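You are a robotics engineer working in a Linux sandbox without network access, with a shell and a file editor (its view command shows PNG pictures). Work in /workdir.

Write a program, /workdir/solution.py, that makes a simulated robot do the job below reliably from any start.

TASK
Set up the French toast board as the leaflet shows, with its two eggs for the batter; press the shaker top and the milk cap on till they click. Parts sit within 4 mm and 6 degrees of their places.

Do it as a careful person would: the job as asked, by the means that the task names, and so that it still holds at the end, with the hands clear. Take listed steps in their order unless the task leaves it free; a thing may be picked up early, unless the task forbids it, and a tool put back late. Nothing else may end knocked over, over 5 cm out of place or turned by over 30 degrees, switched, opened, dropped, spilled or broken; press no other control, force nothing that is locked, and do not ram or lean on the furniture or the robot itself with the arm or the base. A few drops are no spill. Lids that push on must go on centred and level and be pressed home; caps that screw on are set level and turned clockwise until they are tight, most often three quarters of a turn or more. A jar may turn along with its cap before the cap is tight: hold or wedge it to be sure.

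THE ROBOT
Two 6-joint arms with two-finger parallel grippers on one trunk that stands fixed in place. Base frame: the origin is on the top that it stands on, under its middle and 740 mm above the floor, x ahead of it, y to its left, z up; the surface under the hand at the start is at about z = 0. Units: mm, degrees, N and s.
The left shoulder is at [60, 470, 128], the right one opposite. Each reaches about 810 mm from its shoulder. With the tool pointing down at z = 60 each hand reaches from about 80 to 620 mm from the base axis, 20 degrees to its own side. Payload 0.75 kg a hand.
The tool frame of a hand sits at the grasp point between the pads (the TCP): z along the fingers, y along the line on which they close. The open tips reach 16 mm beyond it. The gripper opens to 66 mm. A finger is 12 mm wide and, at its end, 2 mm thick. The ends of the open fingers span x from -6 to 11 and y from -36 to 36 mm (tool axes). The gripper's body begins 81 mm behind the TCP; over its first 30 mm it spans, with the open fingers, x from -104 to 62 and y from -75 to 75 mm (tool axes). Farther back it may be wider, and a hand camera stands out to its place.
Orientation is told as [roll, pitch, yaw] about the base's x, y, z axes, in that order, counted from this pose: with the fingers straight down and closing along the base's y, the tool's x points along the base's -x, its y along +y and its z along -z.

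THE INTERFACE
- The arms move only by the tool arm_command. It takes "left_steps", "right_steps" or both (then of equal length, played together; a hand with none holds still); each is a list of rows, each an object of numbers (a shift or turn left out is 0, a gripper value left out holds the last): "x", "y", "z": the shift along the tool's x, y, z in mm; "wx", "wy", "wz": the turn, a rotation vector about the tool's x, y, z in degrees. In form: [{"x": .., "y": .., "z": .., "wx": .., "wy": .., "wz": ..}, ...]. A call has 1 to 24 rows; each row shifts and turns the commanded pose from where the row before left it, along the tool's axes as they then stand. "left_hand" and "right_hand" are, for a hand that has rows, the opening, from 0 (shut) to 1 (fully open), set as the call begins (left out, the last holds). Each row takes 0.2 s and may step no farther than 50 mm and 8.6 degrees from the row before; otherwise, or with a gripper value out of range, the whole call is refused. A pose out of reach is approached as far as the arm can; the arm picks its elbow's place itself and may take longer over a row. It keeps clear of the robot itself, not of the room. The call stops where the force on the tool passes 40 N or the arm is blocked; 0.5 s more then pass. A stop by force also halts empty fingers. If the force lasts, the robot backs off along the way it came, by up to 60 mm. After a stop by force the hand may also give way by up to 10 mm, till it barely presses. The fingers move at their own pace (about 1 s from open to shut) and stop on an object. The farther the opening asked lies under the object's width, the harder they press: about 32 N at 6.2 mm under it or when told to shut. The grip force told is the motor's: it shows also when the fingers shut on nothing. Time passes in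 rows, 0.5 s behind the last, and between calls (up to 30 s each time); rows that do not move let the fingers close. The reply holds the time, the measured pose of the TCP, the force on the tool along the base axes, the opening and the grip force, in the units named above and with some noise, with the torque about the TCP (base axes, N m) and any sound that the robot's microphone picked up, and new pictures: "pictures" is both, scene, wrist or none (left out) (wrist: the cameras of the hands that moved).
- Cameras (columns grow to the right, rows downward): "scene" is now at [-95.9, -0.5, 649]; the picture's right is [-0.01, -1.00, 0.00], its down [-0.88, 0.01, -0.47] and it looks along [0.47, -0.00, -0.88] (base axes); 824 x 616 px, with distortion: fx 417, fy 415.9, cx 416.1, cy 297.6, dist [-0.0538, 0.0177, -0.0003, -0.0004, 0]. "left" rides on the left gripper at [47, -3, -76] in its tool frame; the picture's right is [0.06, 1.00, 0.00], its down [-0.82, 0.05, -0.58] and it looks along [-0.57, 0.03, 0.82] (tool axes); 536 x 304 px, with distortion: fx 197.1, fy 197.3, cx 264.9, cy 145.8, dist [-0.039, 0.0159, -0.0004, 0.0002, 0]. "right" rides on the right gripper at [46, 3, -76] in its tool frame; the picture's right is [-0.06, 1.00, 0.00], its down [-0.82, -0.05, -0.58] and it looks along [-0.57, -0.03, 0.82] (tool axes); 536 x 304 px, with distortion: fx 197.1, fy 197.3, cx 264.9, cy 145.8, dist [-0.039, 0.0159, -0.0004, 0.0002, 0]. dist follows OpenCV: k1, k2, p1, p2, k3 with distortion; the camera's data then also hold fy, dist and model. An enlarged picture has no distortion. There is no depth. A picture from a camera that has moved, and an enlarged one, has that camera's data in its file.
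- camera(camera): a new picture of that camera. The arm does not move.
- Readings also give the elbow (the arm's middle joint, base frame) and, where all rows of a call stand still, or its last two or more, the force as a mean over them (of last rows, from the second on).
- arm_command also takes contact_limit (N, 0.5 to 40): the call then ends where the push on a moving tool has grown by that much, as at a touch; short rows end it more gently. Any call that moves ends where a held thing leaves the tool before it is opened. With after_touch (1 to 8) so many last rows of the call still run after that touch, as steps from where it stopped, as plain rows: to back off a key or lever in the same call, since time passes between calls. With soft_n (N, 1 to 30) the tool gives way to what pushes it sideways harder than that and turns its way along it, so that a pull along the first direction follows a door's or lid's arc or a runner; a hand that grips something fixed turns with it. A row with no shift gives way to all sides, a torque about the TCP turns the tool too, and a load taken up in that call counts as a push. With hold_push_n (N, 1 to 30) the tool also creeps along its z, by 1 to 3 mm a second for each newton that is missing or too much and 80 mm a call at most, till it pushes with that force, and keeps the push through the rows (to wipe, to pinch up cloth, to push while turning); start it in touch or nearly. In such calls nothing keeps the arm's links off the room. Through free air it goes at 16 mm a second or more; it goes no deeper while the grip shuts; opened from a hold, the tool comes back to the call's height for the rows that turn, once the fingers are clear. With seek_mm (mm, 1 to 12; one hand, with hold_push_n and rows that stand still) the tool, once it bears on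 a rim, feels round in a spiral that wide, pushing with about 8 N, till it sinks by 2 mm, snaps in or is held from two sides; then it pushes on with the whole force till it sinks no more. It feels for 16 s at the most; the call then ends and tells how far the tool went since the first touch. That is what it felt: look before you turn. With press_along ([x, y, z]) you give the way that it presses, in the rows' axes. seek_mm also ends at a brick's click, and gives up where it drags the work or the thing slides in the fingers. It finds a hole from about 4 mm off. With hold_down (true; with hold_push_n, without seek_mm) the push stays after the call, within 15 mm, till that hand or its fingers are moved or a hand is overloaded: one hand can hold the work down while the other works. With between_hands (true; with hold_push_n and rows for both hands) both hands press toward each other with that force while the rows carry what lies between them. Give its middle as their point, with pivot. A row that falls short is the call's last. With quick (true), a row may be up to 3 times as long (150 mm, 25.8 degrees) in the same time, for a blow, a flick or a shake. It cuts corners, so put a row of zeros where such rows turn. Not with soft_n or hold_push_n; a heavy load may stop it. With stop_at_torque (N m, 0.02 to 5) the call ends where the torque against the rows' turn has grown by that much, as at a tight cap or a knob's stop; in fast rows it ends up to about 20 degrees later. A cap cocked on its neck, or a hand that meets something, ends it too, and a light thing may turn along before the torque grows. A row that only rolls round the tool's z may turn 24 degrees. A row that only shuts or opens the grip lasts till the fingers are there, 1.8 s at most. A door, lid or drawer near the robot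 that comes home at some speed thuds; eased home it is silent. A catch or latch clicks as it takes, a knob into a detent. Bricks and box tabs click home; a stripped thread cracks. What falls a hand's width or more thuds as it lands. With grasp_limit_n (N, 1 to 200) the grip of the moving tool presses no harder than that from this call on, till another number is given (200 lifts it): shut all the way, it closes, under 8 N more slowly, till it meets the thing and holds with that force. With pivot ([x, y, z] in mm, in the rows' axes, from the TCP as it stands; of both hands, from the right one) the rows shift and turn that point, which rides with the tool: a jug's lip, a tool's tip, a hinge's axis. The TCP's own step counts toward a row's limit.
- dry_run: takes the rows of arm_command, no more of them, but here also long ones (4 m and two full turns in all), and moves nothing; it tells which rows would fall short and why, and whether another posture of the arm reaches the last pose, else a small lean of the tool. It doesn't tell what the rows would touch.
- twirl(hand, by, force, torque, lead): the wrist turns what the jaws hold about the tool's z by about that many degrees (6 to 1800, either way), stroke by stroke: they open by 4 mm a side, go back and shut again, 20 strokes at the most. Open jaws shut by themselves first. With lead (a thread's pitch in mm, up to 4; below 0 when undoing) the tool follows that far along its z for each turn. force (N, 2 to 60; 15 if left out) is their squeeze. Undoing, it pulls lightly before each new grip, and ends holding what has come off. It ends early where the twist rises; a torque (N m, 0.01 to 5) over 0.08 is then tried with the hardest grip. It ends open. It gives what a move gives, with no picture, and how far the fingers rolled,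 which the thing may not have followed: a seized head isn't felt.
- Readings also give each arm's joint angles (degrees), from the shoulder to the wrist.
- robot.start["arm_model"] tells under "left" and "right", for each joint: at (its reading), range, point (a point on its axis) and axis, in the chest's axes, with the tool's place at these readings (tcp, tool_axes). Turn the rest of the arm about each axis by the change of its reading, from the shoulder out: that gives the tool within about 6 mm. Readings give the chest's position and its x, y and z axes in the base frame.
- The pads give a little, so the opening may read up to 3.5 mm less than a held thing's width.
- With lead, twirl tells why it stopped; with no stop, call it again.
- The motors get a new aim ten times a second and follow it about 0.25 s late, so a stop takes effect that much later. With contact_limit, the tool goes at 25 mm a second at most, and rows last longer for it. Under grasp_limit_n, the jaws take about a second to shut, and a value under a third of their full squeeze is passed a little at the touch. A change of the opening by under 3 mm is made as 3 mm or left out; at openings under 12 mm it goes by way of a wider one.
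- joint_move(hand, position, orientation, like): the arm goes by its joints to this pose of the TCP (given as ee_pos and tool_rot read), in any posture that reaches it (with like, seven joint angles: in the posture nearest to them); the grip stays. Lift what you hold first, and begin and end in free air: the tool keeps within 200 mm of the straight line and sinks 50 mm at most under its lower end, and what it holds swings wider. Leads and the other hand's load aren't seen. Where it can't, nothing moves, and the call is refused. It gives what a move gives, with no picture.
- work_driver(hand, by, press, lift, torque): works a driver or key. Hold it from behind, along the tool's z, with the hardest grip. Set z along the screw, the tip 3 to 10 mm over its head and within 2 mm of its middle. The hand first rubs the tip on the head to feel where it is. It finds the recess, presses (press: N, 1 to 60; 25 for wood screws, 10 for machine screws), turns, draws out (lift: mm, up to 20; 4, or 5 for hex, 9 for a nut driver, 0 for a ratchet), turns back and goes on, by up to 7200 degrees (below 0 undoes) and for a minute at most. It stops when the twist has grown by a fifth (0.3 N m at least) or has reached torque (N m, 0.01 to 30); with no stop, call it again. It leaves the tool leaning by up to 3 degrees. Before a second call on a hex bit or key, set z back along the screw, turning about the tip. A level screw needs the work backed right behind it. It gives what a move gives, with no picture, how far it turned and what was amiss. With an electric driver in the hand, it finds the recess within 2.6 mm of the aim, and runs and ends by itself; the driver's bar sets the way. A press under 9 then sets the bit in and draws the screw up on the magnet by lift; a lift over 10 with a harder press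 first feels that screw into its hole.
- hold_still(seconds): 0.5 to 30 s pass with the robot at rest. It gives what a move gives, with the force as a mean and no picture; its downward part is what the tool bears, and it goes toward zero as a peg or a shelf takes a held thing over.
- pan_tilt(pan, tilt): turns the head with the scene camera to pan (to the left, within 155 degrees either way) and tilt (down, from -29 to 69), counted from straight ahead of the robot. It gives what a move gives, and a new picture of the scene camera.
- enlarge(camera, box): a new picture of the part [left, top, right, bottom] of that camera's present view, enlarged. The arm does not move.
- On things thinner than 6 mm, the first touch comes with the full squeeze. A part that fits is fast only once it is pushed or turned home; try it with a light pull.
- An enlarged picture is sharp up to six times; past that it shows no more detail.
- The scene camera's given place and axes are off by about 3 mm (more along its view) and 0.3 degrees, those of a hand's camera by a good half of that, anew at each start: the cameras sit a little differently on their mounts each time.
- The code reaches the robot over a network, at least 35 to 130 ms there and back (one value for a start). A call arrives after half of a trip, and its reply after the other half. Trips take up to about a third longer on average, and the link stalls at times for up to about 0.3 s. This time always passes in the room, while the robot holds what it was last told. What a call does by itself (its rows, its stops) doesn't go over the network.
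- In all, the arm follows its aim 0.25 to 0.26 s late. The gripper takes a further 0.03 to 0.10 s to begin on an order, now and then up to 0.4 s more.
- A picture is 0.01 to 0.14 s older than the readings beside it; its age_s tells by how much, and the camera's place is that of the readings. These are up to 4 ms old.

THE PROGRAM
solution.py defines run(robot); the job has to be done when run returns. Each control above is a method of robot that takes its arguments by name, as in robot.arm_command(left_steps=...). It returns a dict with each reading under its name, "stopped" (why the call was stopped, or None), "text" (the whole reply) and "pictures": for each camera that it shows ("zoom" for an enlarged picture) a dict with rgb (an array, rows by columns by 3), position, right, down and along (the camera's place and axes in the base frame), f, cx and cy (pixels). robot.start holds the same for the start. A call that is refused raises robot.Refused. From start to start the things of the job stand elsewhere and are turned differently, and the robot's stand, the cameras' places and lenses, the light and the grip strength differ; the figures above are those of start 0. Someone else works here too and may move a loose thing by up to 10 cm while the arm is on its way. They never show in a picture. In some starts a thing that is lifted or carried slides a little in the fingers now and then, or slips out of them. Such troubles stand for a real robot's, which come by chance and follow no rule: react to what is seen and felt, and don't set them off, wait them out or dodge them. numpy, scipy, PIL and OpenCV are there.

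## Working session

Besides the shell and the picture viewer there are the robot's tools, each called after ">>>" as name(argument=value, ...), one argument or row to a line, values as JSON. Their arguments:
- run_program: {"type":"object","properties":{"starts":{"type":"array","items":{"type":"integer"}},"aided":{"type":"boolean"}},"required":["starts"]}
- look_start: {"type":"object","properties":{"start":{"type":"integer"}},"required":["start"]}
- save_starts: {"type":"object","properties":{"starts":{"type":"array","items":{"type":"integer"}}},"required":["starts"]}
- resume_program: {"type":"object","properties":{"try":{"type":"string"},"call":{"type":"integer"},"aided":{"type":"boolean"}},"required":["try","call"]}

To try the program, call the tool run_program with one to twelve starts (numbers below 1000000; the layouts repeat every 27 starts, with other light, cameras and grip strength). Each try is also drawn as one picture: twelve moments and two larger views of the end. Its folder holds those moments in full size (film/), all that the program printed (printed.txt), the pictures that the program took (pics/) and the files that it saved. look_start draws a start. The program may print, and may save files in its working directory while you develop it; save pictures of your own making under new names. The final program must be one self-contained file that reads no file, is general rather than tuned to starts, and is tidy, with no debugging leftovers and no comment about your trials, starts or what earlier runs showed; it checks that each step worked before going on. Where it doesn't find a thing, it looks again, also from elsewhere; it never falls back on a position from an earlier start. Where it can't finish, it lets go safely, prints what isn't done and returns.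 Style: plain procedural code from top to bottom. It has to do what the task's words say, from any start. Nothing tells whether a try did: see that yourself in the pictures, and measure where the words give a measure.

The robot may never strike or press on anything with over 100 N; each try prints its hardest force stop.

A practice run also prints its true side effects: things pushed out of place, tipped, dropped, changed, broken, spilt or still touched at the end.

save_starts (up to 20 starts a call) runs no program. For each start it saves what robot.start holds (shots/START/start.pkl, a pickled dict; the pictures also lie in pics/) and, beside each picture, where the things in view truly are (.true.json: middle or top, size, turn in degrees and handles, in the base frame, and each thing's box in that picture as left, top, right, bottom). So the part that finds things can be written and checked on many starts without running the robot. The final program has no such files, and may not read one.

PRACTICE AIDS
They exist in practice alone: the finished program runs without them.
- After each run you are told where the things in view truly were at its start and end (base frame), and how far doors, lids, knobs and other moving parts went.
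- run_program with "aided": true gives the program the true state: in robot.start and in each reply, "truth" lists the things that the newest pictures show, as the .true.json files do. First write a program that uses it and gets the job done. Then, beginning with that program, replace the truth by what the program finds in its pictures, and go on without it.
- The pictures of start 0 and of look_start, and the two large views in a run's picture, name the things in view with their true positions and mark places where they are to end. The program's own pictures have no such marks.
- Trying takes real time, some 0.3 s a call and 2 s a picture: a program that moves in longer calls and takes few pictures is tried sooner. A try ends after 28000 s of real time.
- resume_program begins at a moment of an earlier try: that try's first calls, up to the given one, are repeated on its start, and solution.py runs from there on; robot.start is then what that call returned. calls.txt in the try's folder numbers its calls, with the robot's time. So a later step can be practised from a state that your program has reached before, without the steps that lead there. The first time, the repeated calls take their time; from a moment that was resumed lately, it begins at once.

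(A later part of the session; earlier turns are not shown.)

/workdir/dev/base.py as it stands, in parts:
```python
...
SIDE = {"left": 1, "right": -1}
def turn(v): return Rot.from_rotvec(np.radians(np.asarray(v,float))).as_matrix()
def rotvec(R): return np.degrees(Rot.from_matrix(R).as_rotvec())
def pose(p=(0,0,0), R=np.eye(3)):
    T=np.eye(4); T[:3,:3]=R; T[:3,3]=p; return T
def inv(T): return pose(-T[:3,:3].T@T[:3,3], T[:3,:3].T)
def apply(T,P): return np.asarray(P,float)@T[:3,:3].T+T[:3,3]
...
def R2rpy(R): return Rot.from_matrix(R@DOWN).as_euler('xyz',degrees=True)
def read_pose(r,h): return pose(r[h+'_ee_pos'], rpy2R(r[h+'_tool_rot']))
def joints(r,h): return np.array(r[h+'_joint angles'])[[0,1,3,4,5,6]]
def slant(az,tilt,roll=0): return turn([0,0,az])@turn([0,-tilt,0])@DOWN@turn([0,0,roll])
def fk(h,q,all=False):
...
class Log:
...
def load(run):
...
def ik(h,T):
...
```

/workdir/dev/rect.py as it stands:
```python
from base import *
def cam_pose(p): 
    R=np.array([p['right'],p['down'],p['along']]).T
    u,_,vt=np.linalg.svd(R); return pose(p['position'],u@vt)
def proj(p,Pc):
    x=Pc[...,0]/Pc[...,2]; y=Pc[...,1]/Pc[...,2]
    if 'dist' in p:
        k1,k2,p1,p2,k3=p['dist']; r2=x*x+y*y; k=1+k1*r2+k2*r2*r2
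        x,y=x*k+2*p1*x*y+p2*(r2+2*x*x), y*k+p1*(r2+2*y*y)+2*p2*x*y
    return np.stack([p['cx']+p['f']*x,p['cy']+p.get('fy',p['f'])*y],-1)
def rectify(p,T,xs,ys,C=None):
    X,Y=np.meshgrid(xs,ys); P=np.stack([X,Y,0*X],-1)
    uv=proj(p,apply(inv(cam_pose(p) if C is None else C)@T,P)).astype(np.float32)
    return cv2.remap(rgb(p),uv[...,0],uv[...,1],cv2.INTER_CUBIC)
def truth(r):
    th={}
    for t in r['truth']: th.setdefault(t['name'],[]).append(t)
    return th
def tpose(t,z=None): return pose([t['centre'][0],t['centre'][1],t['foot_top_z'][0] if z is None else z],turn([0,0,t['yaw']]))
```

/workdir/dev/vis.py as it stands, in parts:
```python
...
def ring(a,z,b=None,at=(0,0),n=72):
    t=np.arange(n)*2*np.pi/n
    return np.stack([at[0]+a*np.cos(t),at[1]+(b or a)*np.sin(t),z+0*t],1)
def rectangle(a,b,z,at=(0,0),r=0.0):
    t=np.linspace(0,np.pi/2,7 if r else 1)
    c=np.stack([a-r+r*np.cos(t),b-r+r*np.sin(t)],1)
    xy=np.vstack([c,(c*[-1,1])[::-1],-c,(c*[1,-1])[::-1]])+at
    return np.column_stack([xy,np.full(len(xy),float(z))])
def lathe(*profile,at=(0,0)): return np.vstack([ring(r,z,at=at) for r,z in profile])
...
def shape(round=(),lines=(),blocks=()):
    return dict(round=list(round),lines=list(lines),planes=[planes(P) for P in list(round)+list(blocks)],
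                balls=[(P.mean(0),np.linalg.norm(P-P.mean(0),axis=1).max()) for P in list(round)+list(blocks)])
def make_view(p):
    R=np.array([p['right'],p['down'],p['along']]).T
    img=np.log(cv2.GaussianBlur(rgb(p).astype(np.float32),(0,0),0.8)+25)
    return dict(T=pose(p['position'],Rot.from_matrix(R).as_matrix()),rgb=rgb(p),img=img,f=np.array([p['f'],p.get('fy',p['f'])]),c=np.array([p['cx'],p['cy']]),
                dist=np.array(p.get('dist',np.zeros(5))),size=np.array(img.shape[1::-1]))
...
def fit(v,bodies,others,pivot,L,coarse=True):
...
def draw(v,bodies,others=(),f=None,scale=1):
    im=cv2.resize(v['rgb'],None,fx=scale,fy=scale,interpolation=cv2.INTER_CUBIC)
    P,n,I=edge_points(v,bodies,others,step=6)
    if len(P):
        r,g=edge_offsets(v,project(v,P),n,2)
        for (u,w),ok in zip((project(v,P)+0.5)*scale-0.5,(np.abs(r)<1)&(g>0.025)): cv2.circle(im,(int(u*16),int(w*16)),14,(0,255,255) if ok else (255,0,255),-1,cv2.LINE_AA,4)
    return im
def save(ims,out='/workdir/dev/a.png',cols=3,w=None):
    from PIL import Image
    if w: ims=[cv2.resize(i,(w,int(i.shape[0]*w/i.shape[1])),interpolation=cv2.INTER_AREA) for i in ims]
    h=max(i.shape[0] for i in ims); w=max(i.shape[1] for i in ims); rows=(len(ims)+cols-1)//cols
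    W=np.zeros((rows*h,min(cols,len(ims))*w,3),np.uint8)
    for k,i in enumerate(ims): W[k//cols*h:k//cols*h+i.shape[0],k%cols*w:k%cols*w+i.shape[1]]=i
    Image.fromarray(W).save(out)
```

View /workdir/dev/a.png

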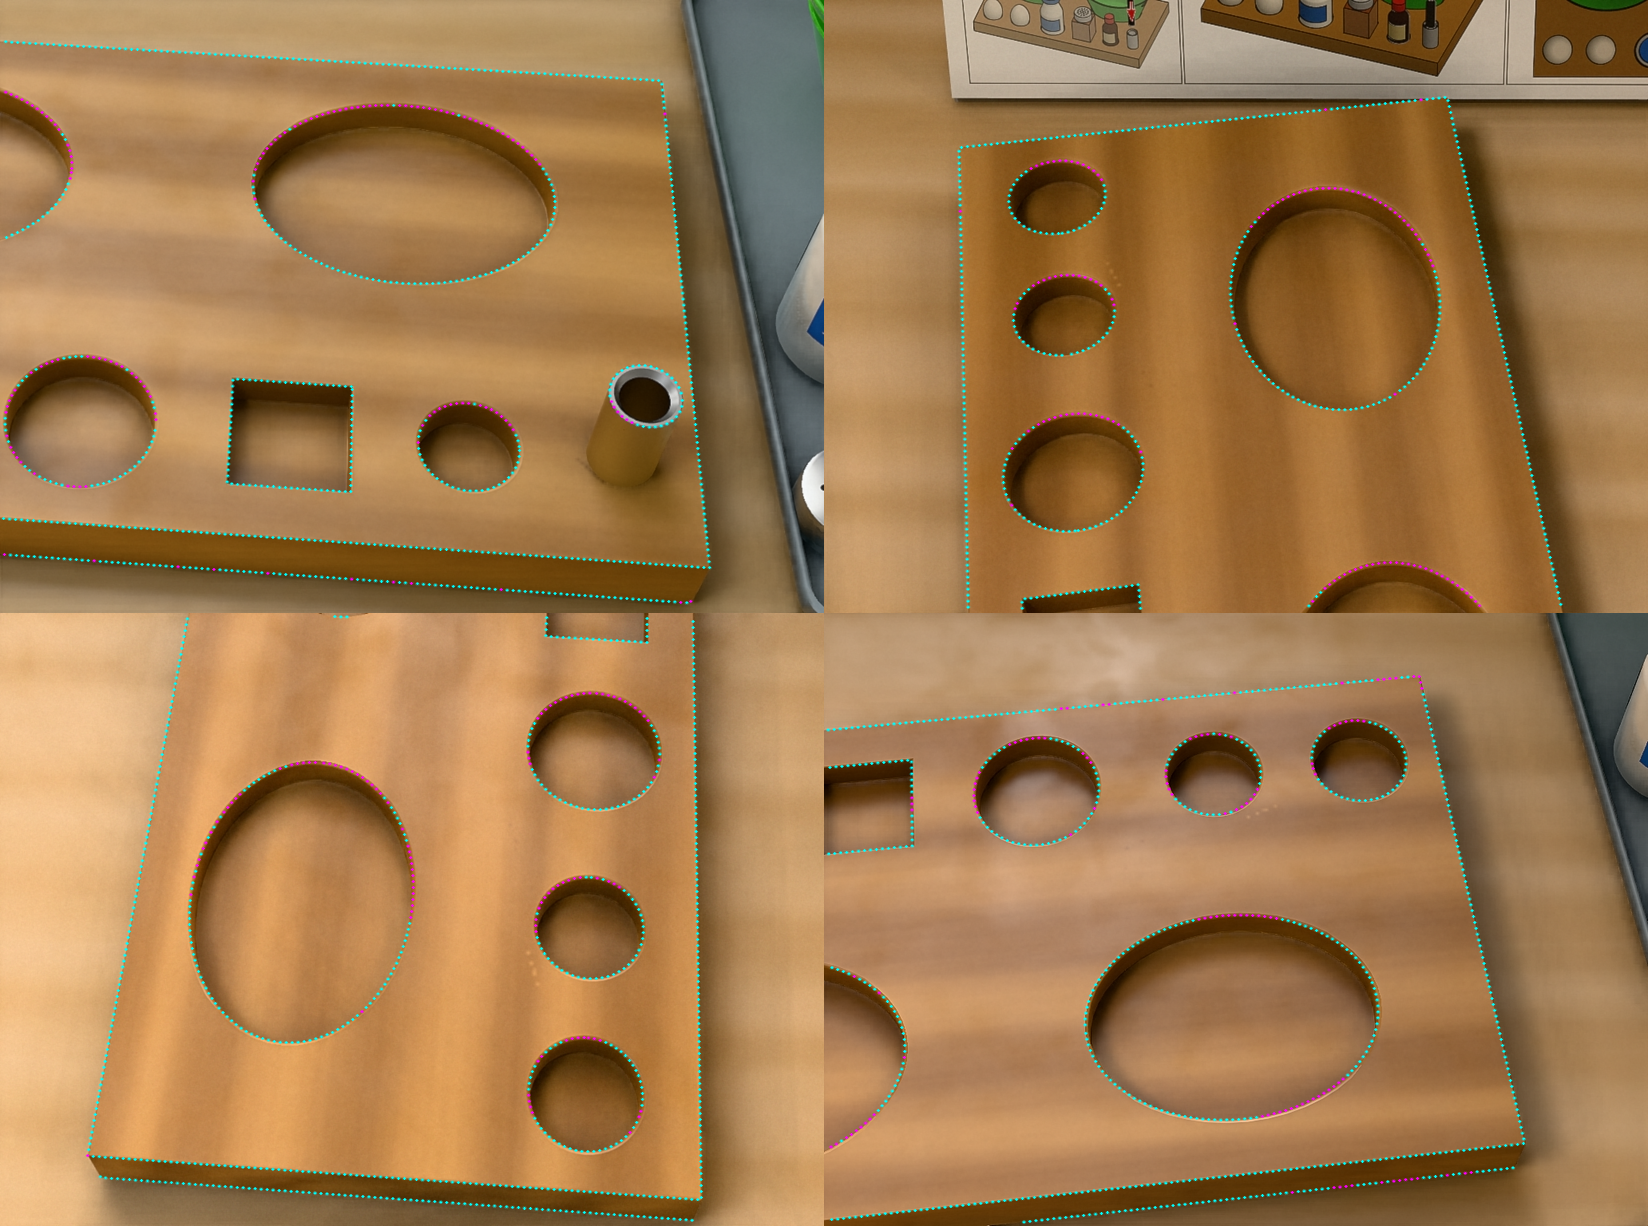

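```bash
cd /workdir/dev; cat > models.py <<'EOF'
from vis import *
H=30.0; ROW=-68.0
BOARD=shape(lines=[rectangle(200,110,H),ring(59,H,43.8,(-95,45)),ring(59,H,43.8,(95,45)),ring(21,H,at=(-165,ROW)),ring(21,H,at=(-100,ROW)),
   ring(27.4,H,at=(-22,ROW)),rectangle(21.9,21.9,H,(54,ROW)),ring(18.2,H,at=(118,ROW)),ring(12.3,72,at=(172.1,ROW))],
   blocks=[np.vstack([rectangle(200,110,H),rectangle(200,110,0)]),lathe((12.3,H),(12.3,72),at=(172.1,ROW))])
def finger(s,gap):
    P=np.array([[x,y,z] for x0,x1,y1,z in [(-6,7,3,17),(-24,24,42,-62)] for x in (x0,x1) for y in (0,y1)],float)
    return (P+[0,gap/2-0.5,0])*[1,s,1]
def fingers(gap): return shape(blocks=[finger(1,gap),finger(-1,gap)])
EOF
cat > wristfit.py <<'EOF'
from models import *
import sys
out={}
for s in (9,0,7,18):
    L=load(f'/workdir/runs/006_start{s}'); B=tpose(truth(L[0][3])['station board'][0])
    v=make_view(L[4][3]['pictures']['zoom']); f=fit(v,[(BOARD,B)],[],B[:3,3],np.diag([5,5,5,.4,.4,.6])); Bf=f['X']@B
    B[:3,:3]=turn([0,0,np.degrees(np.arctan2(Bf[1,0],Bf[0,0]))])
    ims=[]; rows=[]
    for n,name,kw,r in L:
        if name!='camera': continue
        h=kw['camera']; v=make_view(r['pictures'][h]); M=read_pose(r,h); C0=v['T'].copy()
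        oth=[(fingers(r[h+'_finger_gap']),M)]
        f=fit(v,[(BOARD,B)],oth,M[:3,3],np.diag([5,5,5,3,3,3]))
        ims.append(draw(v,[(BOARD,f['X']@B)],oth))
        E=inv(f['X']); Mt=E@M
        rows.append(dict(h=h,q=joints(r,h),M=M,Mt=Mt,C0=C0,share=f['share'],count=f['count'],cov=f['cov']))
        if s==9: print(h[0],joints(r,h).round(0),'dp',Mt[:3,3]-M[:3,3],'dr(tool)',rotvec(M[:3,:3].T@Mt[:3,:3]),'%.2f %d'%(f['share'],f['count']))
    out[s]=rows
    print(s,np.array([r['share'] for r in rows]).round(1))
    if s==9: save(ims[:6]+ims[26:32],cols=3)
pickle.dump(out,open('wrist.pkl','wb'))
EOF
time python3 wristfit.py
```

```text
Traceback (most recent call last):
  File "/workdir/dev/wristfit.py", line 11, in <module>
    h=kw['camera']; v=make_view(r['pictures'][h]); M=read_pose(r,h); C0=v['T'].copy()
                                                     ~~~~~~~~~^^^^^
  File "/workdir/dev/base.py", line 14, in read_pose
    def read_pose(r,h): return pose(r[h+'_ee_pos'], rpy2R(r[h+'_tool_rot']))
                                    ~^^^^^^^^^^^^^
KeyError: 'left_ee_pos'

real	0m0.543s
user	0m0.653s
sys	0m0.079s
```

View /workdir/dev/a.png

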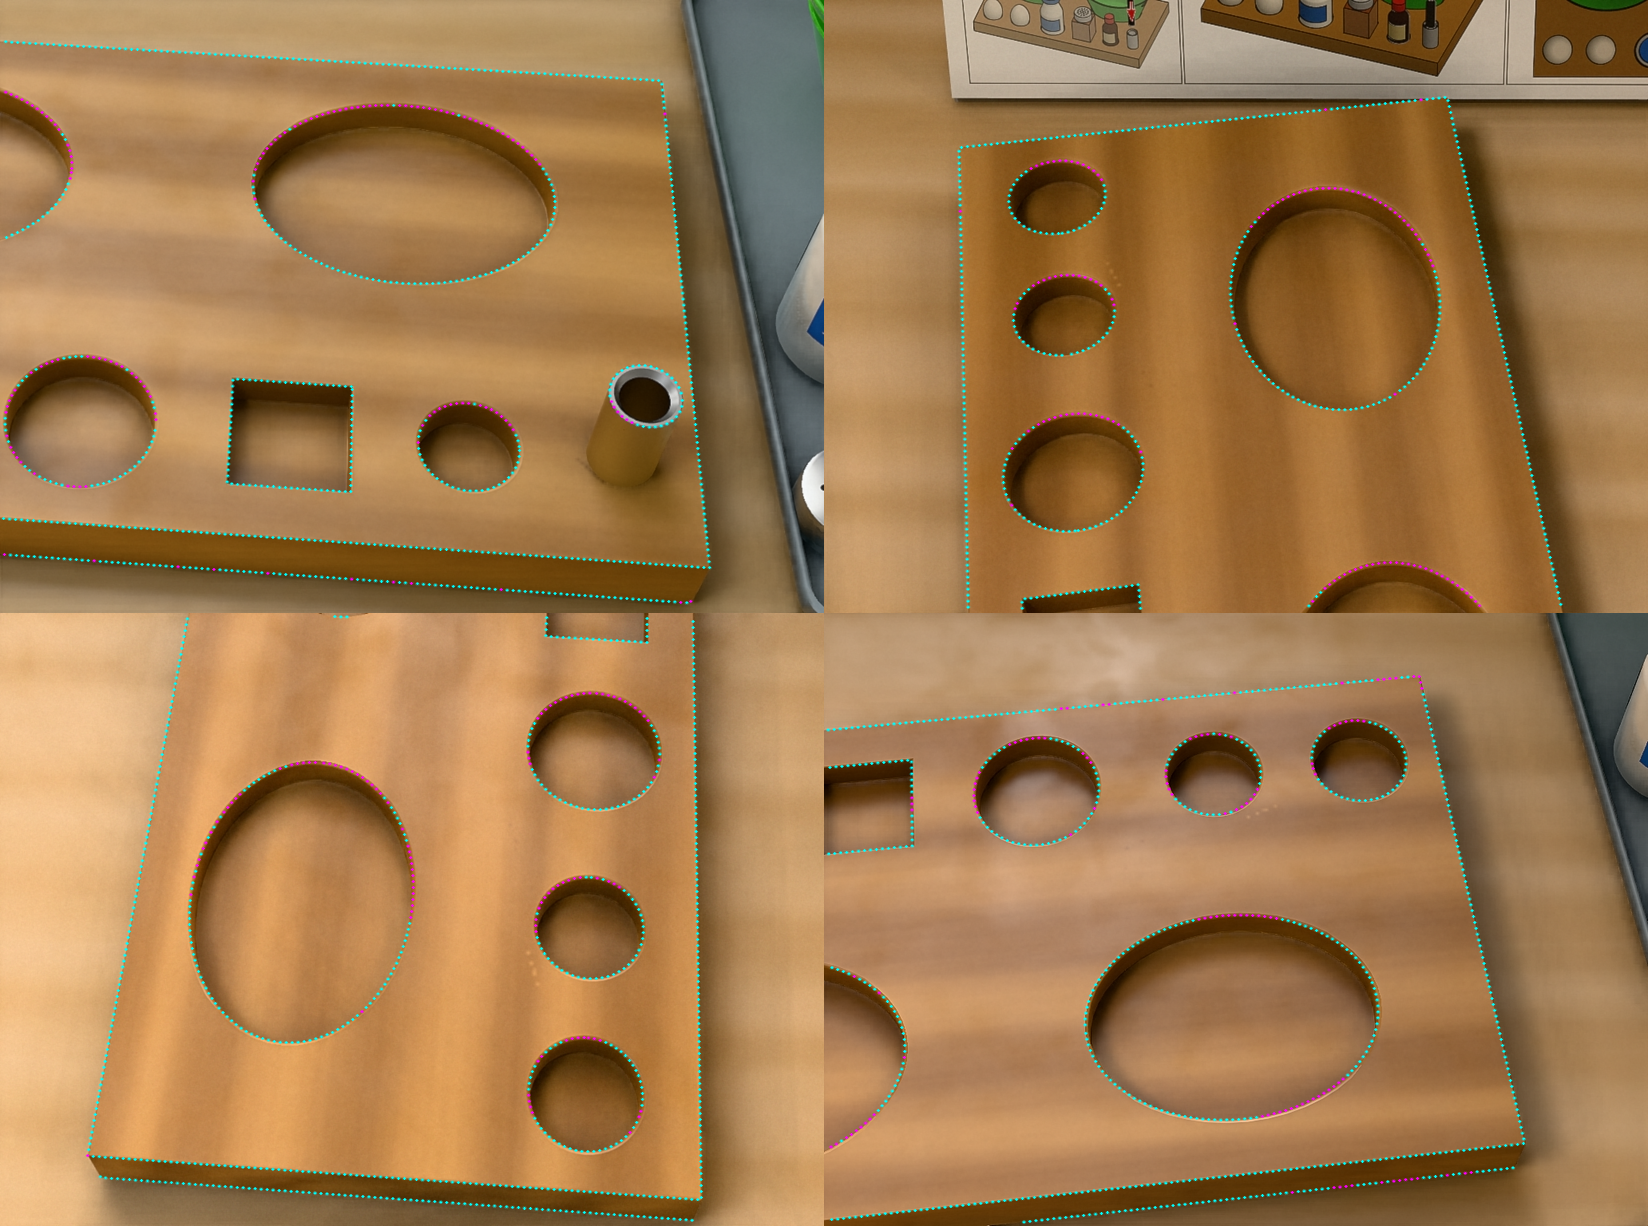

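```bash
cd /workdir/dev; rm -f a.png; sed -i "s/        if name!='camera': continue/        if name!='camera': last=r; continue\n        r={**last,**r}/" wristfit.py; time python3 wristfit.py
```

```text
l [64. 27. 63.  0. 92. -7.] dp [-1.37 -0.76  1.15] dr(tool) [ 2.38 -1.    1.24] 0.93 283
l [  83.   21.   82.  -38.   59. -110.] dp [-1.8   2.53 -2.61] dr(tool) [-1.01 -2.3  -0.3 ] 0.90 222
l [ 89.  14.  91. -41.  68. -97.] dp [-2.66  2.56 -3.16] dr(tool) [-0.56 -2.78  0.32] 0.89 210
l [ 65.  15.  90.  20.  41. 147.] dp [-1.89  0.68  3.68] dr(tool) [-0.84  1.12 -0.19] 0.94 234
l [ 86.  15.  80. -38.  76. -13.] dp [-1.35  0.96 -0.82] dr(tool) [ 2.11 -0.36  0.69] 0.95 174
l [ 53.  21.  78.  18.  46. 150.] dp [-0.19  1.93  3.46] dr(tool) [-1.5   1.26 -0.48] 0.87 241
l [ 61.  -7. 122. -36.  38. -32.] dp [ 0.26  2.04 -0.13] dr(tool) [ 0.97 -1.03 -1.  ] 0.89 250
l [ 54.  14.  81.  13.  71. 140.] dp [-3.02  0.96  3.25] dr(tool) [-1.82  1.89  0.37] 0.97 205
l [ 63.  24.  70.   0.  87. -52.] dp [-2.63 -2.7   1.48] dr(tool) [ 1.13 -2.54  1.09] 0.96 210
l [ 65.  33.  39.   0. 109.   8.] dp [-1.48  1.25  1.01] dr(tool) [ 2.33 -0.56  2.09] 0.95 246
l [ 60.  43.  36.  -0. 103. 141.] dp [-3.81  2.85  1.1 ] dr(tool) [-1.88  1.8   1.72] 0.93 188
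l [ 56.  25.  69.  -0.  88. -50.] dp [-2.54 -3.11  1.36] dr(tool) [ 1.08 -2.29  1.24] 0.94 240
l [62. 17. 77.  0. 88. 58.] dp [-1.65  1.36  2.12] dr(tool) [1.51 2.18 1.31] 0.94 287
l [ 32.  17.  84.  38.  63. 106.] dp [0.84 1.26 4.45] dr(tool) [-0.4   2.43  0.18] 0.92 197
l [  34.  -32.  123.   18.   53. -118.] dp [-1.49 -1.22  3.13] dr(tool) [-2.16 -1.62 -0.36] 0.93 184
l [ 46.  24.  73.  38.  68. 108.] dp [-0.46  2.53  6.14] dr(tool) [-0.08  2.74  0.54] 0.97 282
l [  72.   16.   82.  -11.   66. -147.] dp [-3.31  1.63  1.23] dr(tool) [-2.78 -1.62  0.08] 0.94 185
l [ 52.  21.  72.   0.  88. 145.] dp [-4.08  0.91  1.25] dr(tool) [-2.45  1.6   0.8 ] 0.98 160
l [59. 13. 81. -0. 88. 52.] dp [-1.22  1.08  1.03] dr(tool) [1.91 1.87 1.31] 0.94 283
l [54. 40. 43.  0. 98. 90.] dp [-1.59  2.94  1.34] dr(tool) [0.16 2.68 1.48] 0.95 230
l [59. 13. 78.  0. 90. 99.] dp [-2.93  1.84  1.64] dr(tool) [-0.29  2.8   1.13] 0.97 197
l [ 50.  24.  66.  -0.  91. -67.] dp [-3.04 -1.82  1.  ] dr(tool) [ 0.07 -2.82  1.48] 0.91 243
l [ 42.  -7. 111.  19.  69.  22.] dp [ 0.1  -0.55  2.18] dr(tool) [2.43 0.09 0.49] 0.89 225
l [61. 25. 68.  0. 88. 96.] dp [-2.67  3.76  1.37] dr(tool) [0.14 2.91 1.23] 0.95 227
l [  52.   18.   77.   -0.   87. -120.] dp [-5.52 -2.    0.94] dr(tool) [-2.13 -1.97  1.38] 0.94 203
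l [  62.   36.   39.   -0.  107. -159.] dp [-2.38  0.47  1.78] dr(tool) [-3.21 -1.28  1.85] 0.96 185
r [  71.   30.   51.  -16.   88. -124.] dp [0.95 0.09 2.91] dr(tool) [0.21 0.39 0.81] 0.92 232
r [  48.   22.   78.   -0.   82. -161.] dp [-0.08  0.68  3.39] dr(tool) [-0.25  0.84  1.14] 0.83 181
r [ 40.   2.  96.  18.  76. 110.] dp [-1.76  0.01  2.21] dr(tool) [-0.62  0.3   0.56] 0.99 174
r [ 56.  14.  74.  -0.  94. -60.] dp [-0.74 -0.61  1.86] dr(tool) [0.55 0.31 0.77] 0.93 213
r [ 42.  20.  81.  33.  53. 122.] dp [-0.6   1.26  4.72] dr(tool) [-0.62 -0.07  0.66] 0.87 209
r [  68.   22.   70.  -15.   76. -128.] dp [1.46 0.63 3.  ] dr(tool) [0.19 0.16 0.82] 0.91 265
r [  73.    4.   91.  -19.   79. -108.] dp [0.3  0.18 2.53] dr(tool) [0.16 0.25 0.99] 0.89 224
r [ 58.  24.  67.  -0.  91. -95.] dp [0.2  0.26 2.15] dr(tool) [0.12 0.54 1.06] 0.88 224
r [ 72.  12.  90. -16.  68.  54.] dp [-2.07  0.12  1.33] dr(tool) [ 0.02 -0.47  0.84] 0.87 264
r [  48.   40.   42.   -0.  100. -119.] dp [2.44 0.49 1.84] dr(tool) [-0.09 -0.11  1.01] 0.92 259
r [ 51.   5.  93.  -0.  83. -62.] dp [-0.42 -0.57  1.17] dr(tool) [0.43 0.14 1.  ] 0.88 222
r [  80.   10.   97.  -34.   46. -123.] dp [-0.12  1.03  3.23] dr(tool) [-0.04  0.39  0.88] 0.94 231
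r [ 45.  -4. 112.  10.  55. 150.] dp [-1.32  0.53  1.73] dr(tool) [-0.65  0.63  0.86] 0.98 169
r [ 60.  36.  51.  -0.  96. -52.] dp [ 0.29 -0.92  1.86] dr(tool) [0.31 0.12 0.88] 0.89 210
r [  56.   32.   50.   -0.  100. -110.] dp [0.08 0.21 2.49] dr(tool) [0.16 0.6  1.25] 0.92 215
r [ 83.  -8. 116. -41.  58. -13.] dp [-1.06  0.24  1.59] dr(tool) [0.38 0.22 0.7 ] 0.87 198
r [ 48.  25.  55.   0. 101. 152.] dp [-0.05  1.19  2.47] dr(tool) [-0.22  0.29  0.97] 0.98 159
r [  54.   33.   52.   -0.   96. -143.] dp [1.44 1.24 2.06] dr(tool) [0.06 0.14 0.84] 0.87 251
r [ 64.  42.  36.   0. 102. 133.] dp [-1.    0.48  2.73] dr(tool) [-0.42  0.3   0.64] 0.90 227
r [ 68.  24.  69.  -3.  70. 100.] dp [-2.13  1.59  3.12] dr(tool) [-0.1  -0.33  0.9 ] 0.93 246
r [ 51.  27.  52.   0. 102. -56.] dp [ 0.13 -0.06  2.28] dr(tool) [0.19 0.29 0.76] 0.87 215
r [ 47.   5. 105.  18.  61. 118.] dp [-0.97  1.76  2.02] dr(tool) [-0.44 -0.11  0.59] 0.92 184
r [  72.   16.   84.  -11.   42. -162.] dp [-0.11  0.65  3.64] dr(tool) [-0.14  0.38  0.84] 0.98 254
r [ 51. -52. 138.  -6.  57. -82.] dp [-1.07 -1.81  1.75] dr(tool) [0.43 0.1  0.91] 0.84 145
r [  47.   34.   44.   -0.  104. -120.] dp [ 1.71 -0.64  2.71] dr(tool) [0.16 0.16 1.03] 0.94 241
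r [ 53.   5.  86.  -8.  72. -66.] dp [-0.59  0.13  2.55] dr(tool) [0.33 0.54 0.65] 0.89 230
9 [0.9 0.9 0.9 0.9 0.9 0.9 0.9 1.  1.  0.9 0.9 0.9 0.9 0.9 0.9 1.  0.9 1.  0.9 1.  1.  0.9 0.9 0.9 0.9 1.  0.9 0.8 1.  0.9 0.9 0.9 0.9 0.9 0.9 0.9 0.9 0.9 1.  0.9 0.9 0.9 1.  0.9 0.9 0.9 0.9 0.9 1.
 0.8 0.9 0.9]
0 [1.  0.9 0.9 0.9 0.7 0.9 0.9 0.9 0.9 0.9 0.9 0.9 0.9 0.9 0.9 0.9 0.9 1.  0.9 1.  0.9 0.8 0.9 0.9 0.9 0.9 1.  1.  0.9 1.  0.9 0.9 1.  1.  0.8 1.  1.  0.9 0.9 0.9 0.9 1.  1.  0.9 1.  0.9 0.9 1.  1.
 0.9 0.9 0.9]
7 [0.9 0.8 1.  0.9 0.9 0.9 0.9 0.9 0.9 0.9 0.9 0.9 0.9 0.9 0.8 0.8 0.9 0.9 0.8 0.8 0.9 0.8 1.  0.9 0.9 0.9 1.  1.  0.9 0.9 0.9 0.9 0.9 1.  0.9 0.9 0.9 1.  0.8 0.9 0.9 0.9 0.9 0.9 0.9 0.9 1.  1.  1.
 1.  0.9 1. ]
18 [0.8 0.8 0.9 0.9 0.9 0.9 0.9 0.9 0.9 0.8 0.9 0.9 0.9 0.9 0.8 0.8 0.8 0.9 0.9 0.8 0.8 0.9 0.8 0.8 0.9 0.8 0.9 0.9 0.8 0.9 0.8 0.9 0.9 0.9 0.9 0.9 0.8 0.9 0.9 0.8 0.8 0.9 1.  0.9 0.9 0.9 0.9 1.  0.8
 0.9 0.9 1. ]
real	0m24.908s
user	0m25.617s
sys	0m1.161s
```

View /workdir/dev/a.png

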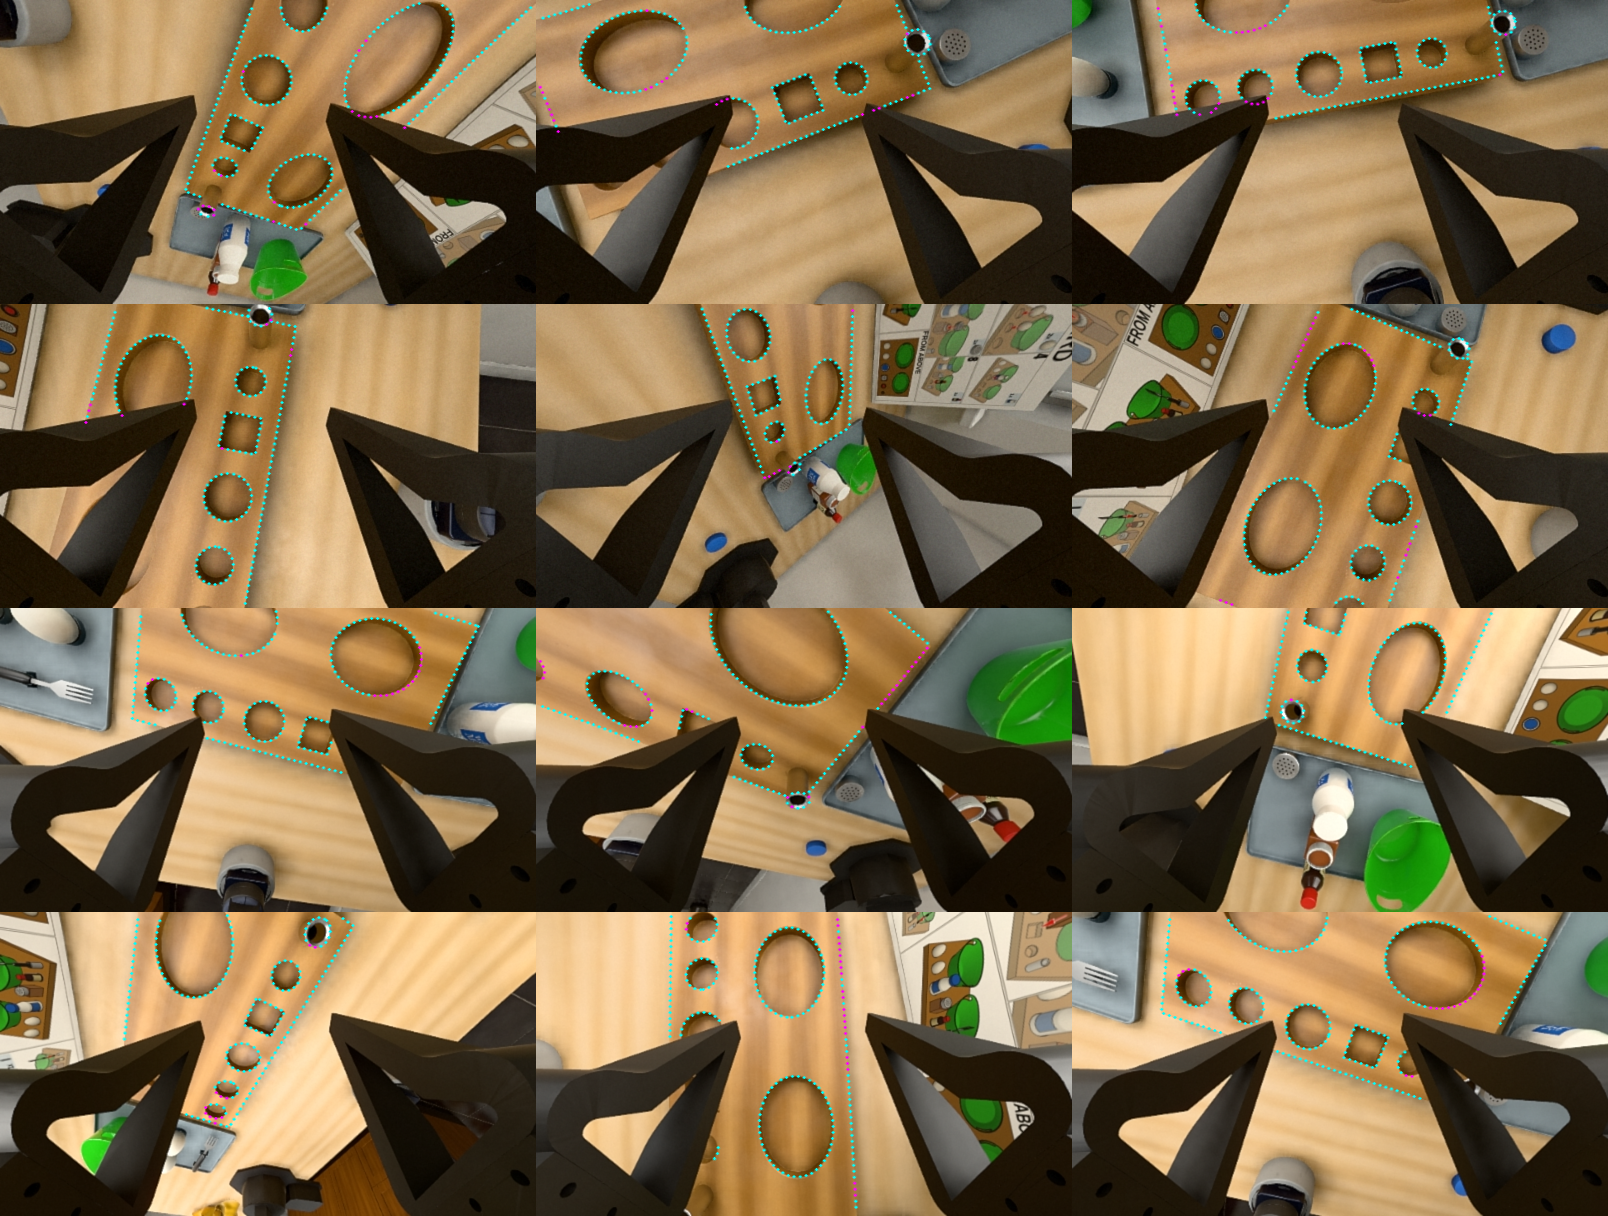

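```bash
cd /workdir/dev; cat > errmodel.py <<'EOF'
from base import *
out=pickle.load(open('wrist.pkl','rb'))
def jac(h,q):
    T=fk(h,q); J=[]
    for j in range(6):
        d=np.zeros(6); d[j]=0.01; U=fk(h,q+d)
        J.append(np.r_[U[:3,3]-T[:3,3],rotvec(U[:3,:3]@T[:3,:3].T)]*100)
    return np.array(J).T
def frame_twist(F,p):
    R=F[:3,:3]; A=np.zeros((6,6)); A[:3,:3]=R; A[3:,3:]=R
    A[:3,3:]=np.radians(np.cross(R.T,p-F[:3,3])).T; return A
def grav(h,q):
    def U(q):
        L=fk(h,q,True)
        return 9.81e-3*(0.8*apply(L[1],[20,0,200])[2]+0.8*apply(L[2],[0,0,170])[2]+0.7*apply(L[5],[-15,0,-105])[2])
    return np.array([(U(q+np.eye(6)[j]*.01)-U(q))/np.radians(.01) for j in range(6)])
for s,rows in out.items():
  for h in SIDE:
    R=[r for r in rows if r['h']==h]
    y=np.array([np.r_[r['Mt'][:3,3]-r['M'][:3,3],rotvec(r['Mt'][:3,:3]@r['M'][:3,:3].T)] for r in R])
    F={}
    F['off']=([jac(h,r['q']) for r in R],[3]*6)
    F['cam']=([frame_twist(r['M']@pose([47,0,-76]),r['M'][:3,3]) for r in R],[1.5,1.5,1.5,.3,.3,.3])
    F['base']=([frame_twist(pose([300,0,0]),r['M'][:3,3]) for r in R],[1,1,1,.1,.1,.3])
    F['grav']=([jac(h,r['q'])*grav(h,r['q']) for r in R],[0.01,.3,.3,2,2,2])
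    F['sign']=([jac(h,r['q'])*np.tanh(grav(h,r['q'])/0.05) for r in R],[0.01,.01,.01,.5,.5,.5])
    F['back']=([jac(h,r['q'])*np.sign(r['q']-R[i-1]['q']) for i,r in enumerate(R)],[.3]*6)
    F['scale']=([jac(h,r['q'])*r['q']/100 for r in R],[1]*6)
    for sets in (['off','cam','base'],['off','cam','base','grav'],['off','cam','base','grav','sign'],['off','cam','base','grav','sign','back']):
        A=np.concatenate([np.array(F[k][0]) for k in sets],2); sd=np.concatenate([F[k][1] for k in sets])
        W=np.array([np.linalg.inv(np.linalg.cholesky(r['cov']+np.diag([.2,.2,.2,.05,.05,.05])**2)) for r in R])
        Aw=(W@A).reshape(-1,len(sd)); yw=(W@y[...,None]).ravel()
        th=np.linalg.solve(Aw.T@Aw+np.diag(1/sd**2),Aw.T@yw); res=y-A@th
        print(s,h[0],len(sets),'rms',res.std(0),end='')
        if len(sets)==6: print('\n    ',{k:th[6*i:6*i+6].round(2).tolist() for i,k in enumerate(sets)})
        else: print()
EOF
python3 errmodel.py
```

```text
9 l 3 rms [0.83 0.72 0.68 0.21 0.27 0.13]
9 l 4 rms [0.84 0.72 0.67 0.2  0.28 0.13]
9 l 5 rms [0.84 0.72 0.67 0.2  0.28 0.13]
9 l 6 rms [0.84 0.73 0.68 0.2  0.28 0.12]
     {'off': [-0.69, -0.53, 0.42, 2.58, -0.18, -2.0], 'cam': [-1.78, 1.27, 1.08, -0.25, -0.06, -0.02], 'base': [-1.0, 1.96, -0.48, -0.12, 0.09, -0.0], 'grav': [-0.0, -0.02, 0.12, -0.03, 0.02, 0.05], 'sign': [-0.0, 0.0, -0.0, 0.01, -0.0, -0.0], 'back': [0.01, -0.01, -0.01, -0.0, -0.01, 0.03]}
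9 r 3 rms [0.57 0.7  0.55 0.18 0.22 0.14]
9 r 4 rms [0.58 0.7  0.55 0.18 0.22 0.14]
9 r 5 rms [0.58 0.69 0.55 0.18 0.22 0.14]
9 r 6 rms [0.59 0.68 0.52 0.18 0.22 0.13]
     {'off': [0.01, -0.18, 0.36, -0.09, -0.11, 0.8], 'cam': [1.34, -0.13, -0.79, 0.0, 0.07, 0.01], 'base': [-0.04, 0.29, 0.14, -0.06, -0.06, -0.14], 'grav': [-0.0, 0.0, 0.09, -0.12, -0.05, -0.02], 'sign': [-0.0, -0.0, -0.0, 0.03, 0.0, -0.14], 'back': [0.02, 0.0, -0.01, 0.01, 0.01, -0.01]}
0 l 3 rms [1.29 1.   0.75 0.37 0.41 0.19]
0 l 4 rms [1.26 0.94 0.79 0.36 0.4  0.19]
0 l 5 rms [1.26 0.94 0.79 0.36 0.4  0.19]
0 l 6 rms [1.26 0.92 0.76 0.36 0.4  0.19]
     {'off': [1.06, -0.62, 0.52, -1.28, -2.53, 2.23], 'cam': [0.54, 2.01, -1.62, -0.01, -0.12, -0.09], 'base': [-1.68, 1.31, -0.3, -0.08, 0.05, 0.73], 'grav': [-0.0, -0.03, 0.02, -0.21, -0.13, 0.12], 'sign': [-0.0, 0.0, -0.0, -0.0, 0.01, 0.08], 'back': [0.01, 0.02, 0.02, -0.0, 0.0, -0.02]}
0 r 3 rms [0.61 0.7  0.57 0.23 0.18 0.11]
0 r 4 rms [0.61 0.72 0.55 0.23 0.18 0.11]
0 r 5 rms [0.61 0.71 0.54 0.23 0.18 0.11]
0 r 6 rms [0.58 0.74 0.53 0.24 0.18 0.11]
     {'off': [0.7, -0.33, 0.78, -1.46, -0.96, -1.27], 'cam': [0.08, -2.17, -0.11, 0.02, 0.08, 0.06], 'base': [-0.44, -0.34, -0.09, -0.0, -0.06, -0.2], 'grav': [-0.0, -0.02, 0.14, 0.16, 0.14, -0.19], 'sign': [-0.0, 0.0, -0.0, -0.02, -0.02, 0.02], 'back': [0.02, -0.02, -0.02, -0.0, -0.01, -0.01]}
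7 l 3 rms [0.98 1.15 1.96 0.51 0.24 0.14]
7 l 4 rms [0.99 1.06 1.94 0.49 0.24 0.13]
7 l 5 rms [1.   1.05 1.94 0.49 0.24 0.13]
7 l 6 rms [0.99 1.05 1.92 0.48 0.24 0.13]
     {'off': [-1.61, -0.66, 1.23, 4.38, -0.57, -0.34], 'cam': [3.19, 1.14, -2.91, 0.07, 0.0, -0.04], 'base': [-0.16, 1.6, 0.29, 0.18, -0.43, -0.47], 'grav': [0.0, -0.04, 0.09, 0.18, -0.13, -0.55], 'sign': [0.0, 0.0, -0.0, 0.01, 0.05, 0.01], 'back': [0.02, -0.03, -0.01, 0.01, 0.02, -0.02]}
7 r 3 rms [0.42 0.9  0.98 0.32 0.14 0.1 ]
7 r 4 rms [0.45 0.87 0.99 0.31 0.15 0.1 ]
7 r 5 rms [0.45 0.86 1.   0.31 0.15 0.1 ]
7 r 6 rms [0.44 0.86 1.   0.31 0.14 0.11]
     {'off': [1.1, 0.31, -0.2, -2.7, -0.49, 0.33], 'cam': [-0.86, 1.17, 0.95, -0.05, -0.08, -0.03], 'base': [-0.24, 0.81, -0.5, 0.07, 0.02, -0.48], 'grav': [0.0, 0.02, 0.09, 0.04, -0.14, -0.09], 'sign': [0.0, -0.0, 0.0, 0.0, -0.02, 0.03], 'back': [-0.01, 0.0, -0.0, -0.01, 0.0, 0.04]}
18 l 3 rms [1.26 0.74 1.13 0.21 0.37 0.19]
18 l 4 rms [1.16 0.78 1.09 0.22 0.32 0.19]
18 l 5 rms [1.16 0.77 1.09 0.22 0.32 0.19]
18 l 6 rms [1.18 0.77 1.07 0.21 0.33 0.19]
     {'off': [-0.57, 0.73, 0.08, -0.63, 2.36, 0.03], 'cam': [-0.18, -0.74, -1.32, -0.09, -0.03, 0.02], 'base': [1.51, -1.69, 0.41, 0.18, -0.29, -0.47], 'grav': [-0.0, 0.04, 0.09, 0.86, 0.18, 0.22], 'sign': [-0.0, -0.0, -0.0, -0.06, 0.01, 0.12], 'back': [-0.03, -0.04, -0.01, 0.01, 0.01, -0.0]}
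18 r 3 rms [1.11 1.57 0.82 0.56 0.36 0.18]
18 r 4 rms [1.13 1.53 0.82 0.55 0.37 0.18]
18 r 5 rms [1.15 1.53 0.82 0.56 0.37 0.17]
18 r 6 rms [1.16 1.53 0.83 0.56 0.37 0.18]
     {'off': [1.17, -0.39, -0.05, -2.17, -1.09, -1.58], 'cam': [1.52, -0.62, -0.92, -0.1, -0.09, 0.01], 'base': [-0.15, 0.72, 0.44, -0.06, 0.04, -0.37], 'grav': [0.0, -0.02, -0.0, -0.35, -0.29, -0.21], 'sign': [0.0, 0.0, 0.0, -0.0, 0.02, 0.1], 'back': [-0.0, 0.0, 0.0, 0.01, 0.0, 0.03]}
```

```bash
cd /workdir; cat > solution.py <<'EOF'
import sys; sys.path.insert(0,'/workdir/dev')
from base import *
def run(robot):
    robot=Log(robot)
    th={}
    for t in robot.start['truth']: th.setdefault(t['name'],[]).append(t)
    def go(h,p,R):
        q=ik(h,pose(p,R))
        try: return robot.joint_move(hand=h,position=list(map(float,p)),orientation=list(R2rpy(R)),like=list(np.insert(q,2,0)))
        except robot.Refused as e: print('refused',h,p,e)
    def px(cam,p):
        d=np.array(p,float)-cam['position']
        x,y=d@cam['right']/(d@cam['along']),d@cam['down']/(d@cam['along'])
        r2=x*x+y*y; k=1+cam['dist'][0]*r2+cam['dist'][1]*r2*r2
        return cam['cx']+cam['f']*x*k, cam['cy']+cam['f']*y*k
    def zoom(c,cam,p,w):
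        u,v=px(cam,p); H,W=cam['rgb'].shape[:2]; hh=w*H/W
        u=np.clip(u,w/2,W-w/2); v=np.clip(v,hh/2,H-hh/2)
        return robot.enlarge(camera=c,box=[int(u-w/2),int(v-hh/2),int(u+w/2),int(v+hh/2)])
    park={'left':[200,560,260],'right':[250,-480,300]}
    for h in SIDE: go(h,park[h],slant(0,0))
    r=robot.pan_tilt(pan=0,tilt=55); cam=r['pictures']['scene']
    C=lambda n,k=0: np.array(th[n][k]['centre'])
    zoom('scene',cam,C('station board'),340)
    for n in ['dipping tub','white egg','beating fork','square cinnamon shaker','milk bottle cap','shaker top']:
        for t in th[n]: zoom('scene',cam,t['centre'],137)
    for n in ['egg tray','milk and spice tray']: zoom('scene',cam,th[n][0]['centre'],260)
    def view(h,tgt,az,tilt,dist,w,roll=0):
        R=slant(az,tilt,roll); look=R@np.array([-0.35,0,0.937]); p=tgt-look*dist-R@[47,0,-76]
        go(h,p+[0,0,120],R)
        if go(h,p,R) is None: return
        robot.hold_still(seconds=0.5)
        c=robot.camera(camera=h)['pictures'][h]
        zoom(h,c,tgt,w)
        go(h,p+[0,0,120],R)
    view('right',C('small milk bottle')+[0,0,15],20,45,170,260)
    view('right',C('square cinnamon shaker'),0,40,180,190)
    view('right',C('vanilla bottle')+[0,0,10],0,45,170,220)
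    view('right',C('shaker top'),60,30,150,110)
    view('right',C('milk bottle cap'),60,30,150,110)
    go('right',park['right'],slant(0,0))
    view('left',C('white egg',0),0,35,160,150)
    view('left',C('beating fork'),0,0,190,260)
    view('left',C('beating fork'),-10,30,170,260)
    view('left',C('dipping tub'),-5,25,210,260)
    view('left',C('dipping tub'),-70,0,210,260)
    go('left',park['left'],slant(0,0))
    # gripper shape, from the scene camera
    for R in (slant(0,0),slant(90,0),slant(90,70),slant(90,70,90)):
        r=go('right',[330,-40,200],R); zoom('scene',cam,np.array(r['right_ee_pos'])-R[:,2]*70,320)
    # step response
    for P,R in (([330,-60,150],slant(0,0)),([300,130,150],slant(65,40,180)),([150,-280,150],slant(30,0))):
        r=go('right',P,R); T0=pose(P,R)
        def show(tag,r):
            D=inv(T0)@read_pose(r,'right'); print(tag,'%.1f'%r['time'],D[:3,3],rotvec(D[:3,:3]),r['right_wrist_force'],r['stopped'])
        show('arrive',r); show('hold',robot.hold_still(seconds=1))
        for k in range(2): show('zero',robot.arm_command(right_steps=[{}]))
        for ax in 'xyz':
            for d in (1,1,1,1,-1,-1,-1,-1): show(ax+str(d),robot.arm_command(right_steps=[{ax:d}]))
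        show('down',robot.arm_command(right_steps=[{'z':3}]*10,contact_limit=4))
        show('zero',robot.arm_command(right_steps=[{}]*3))
        show('up',robot.arm_command(right_steps=[{'z':-3}]*10))
    for o in (0.6,0.3,0.0):
        r=robot.arm_command(right_steps=[{}],right_hand=o,pictures='wrist'); print(r['text'][:900])
EOF
```

```text
(no output)
```

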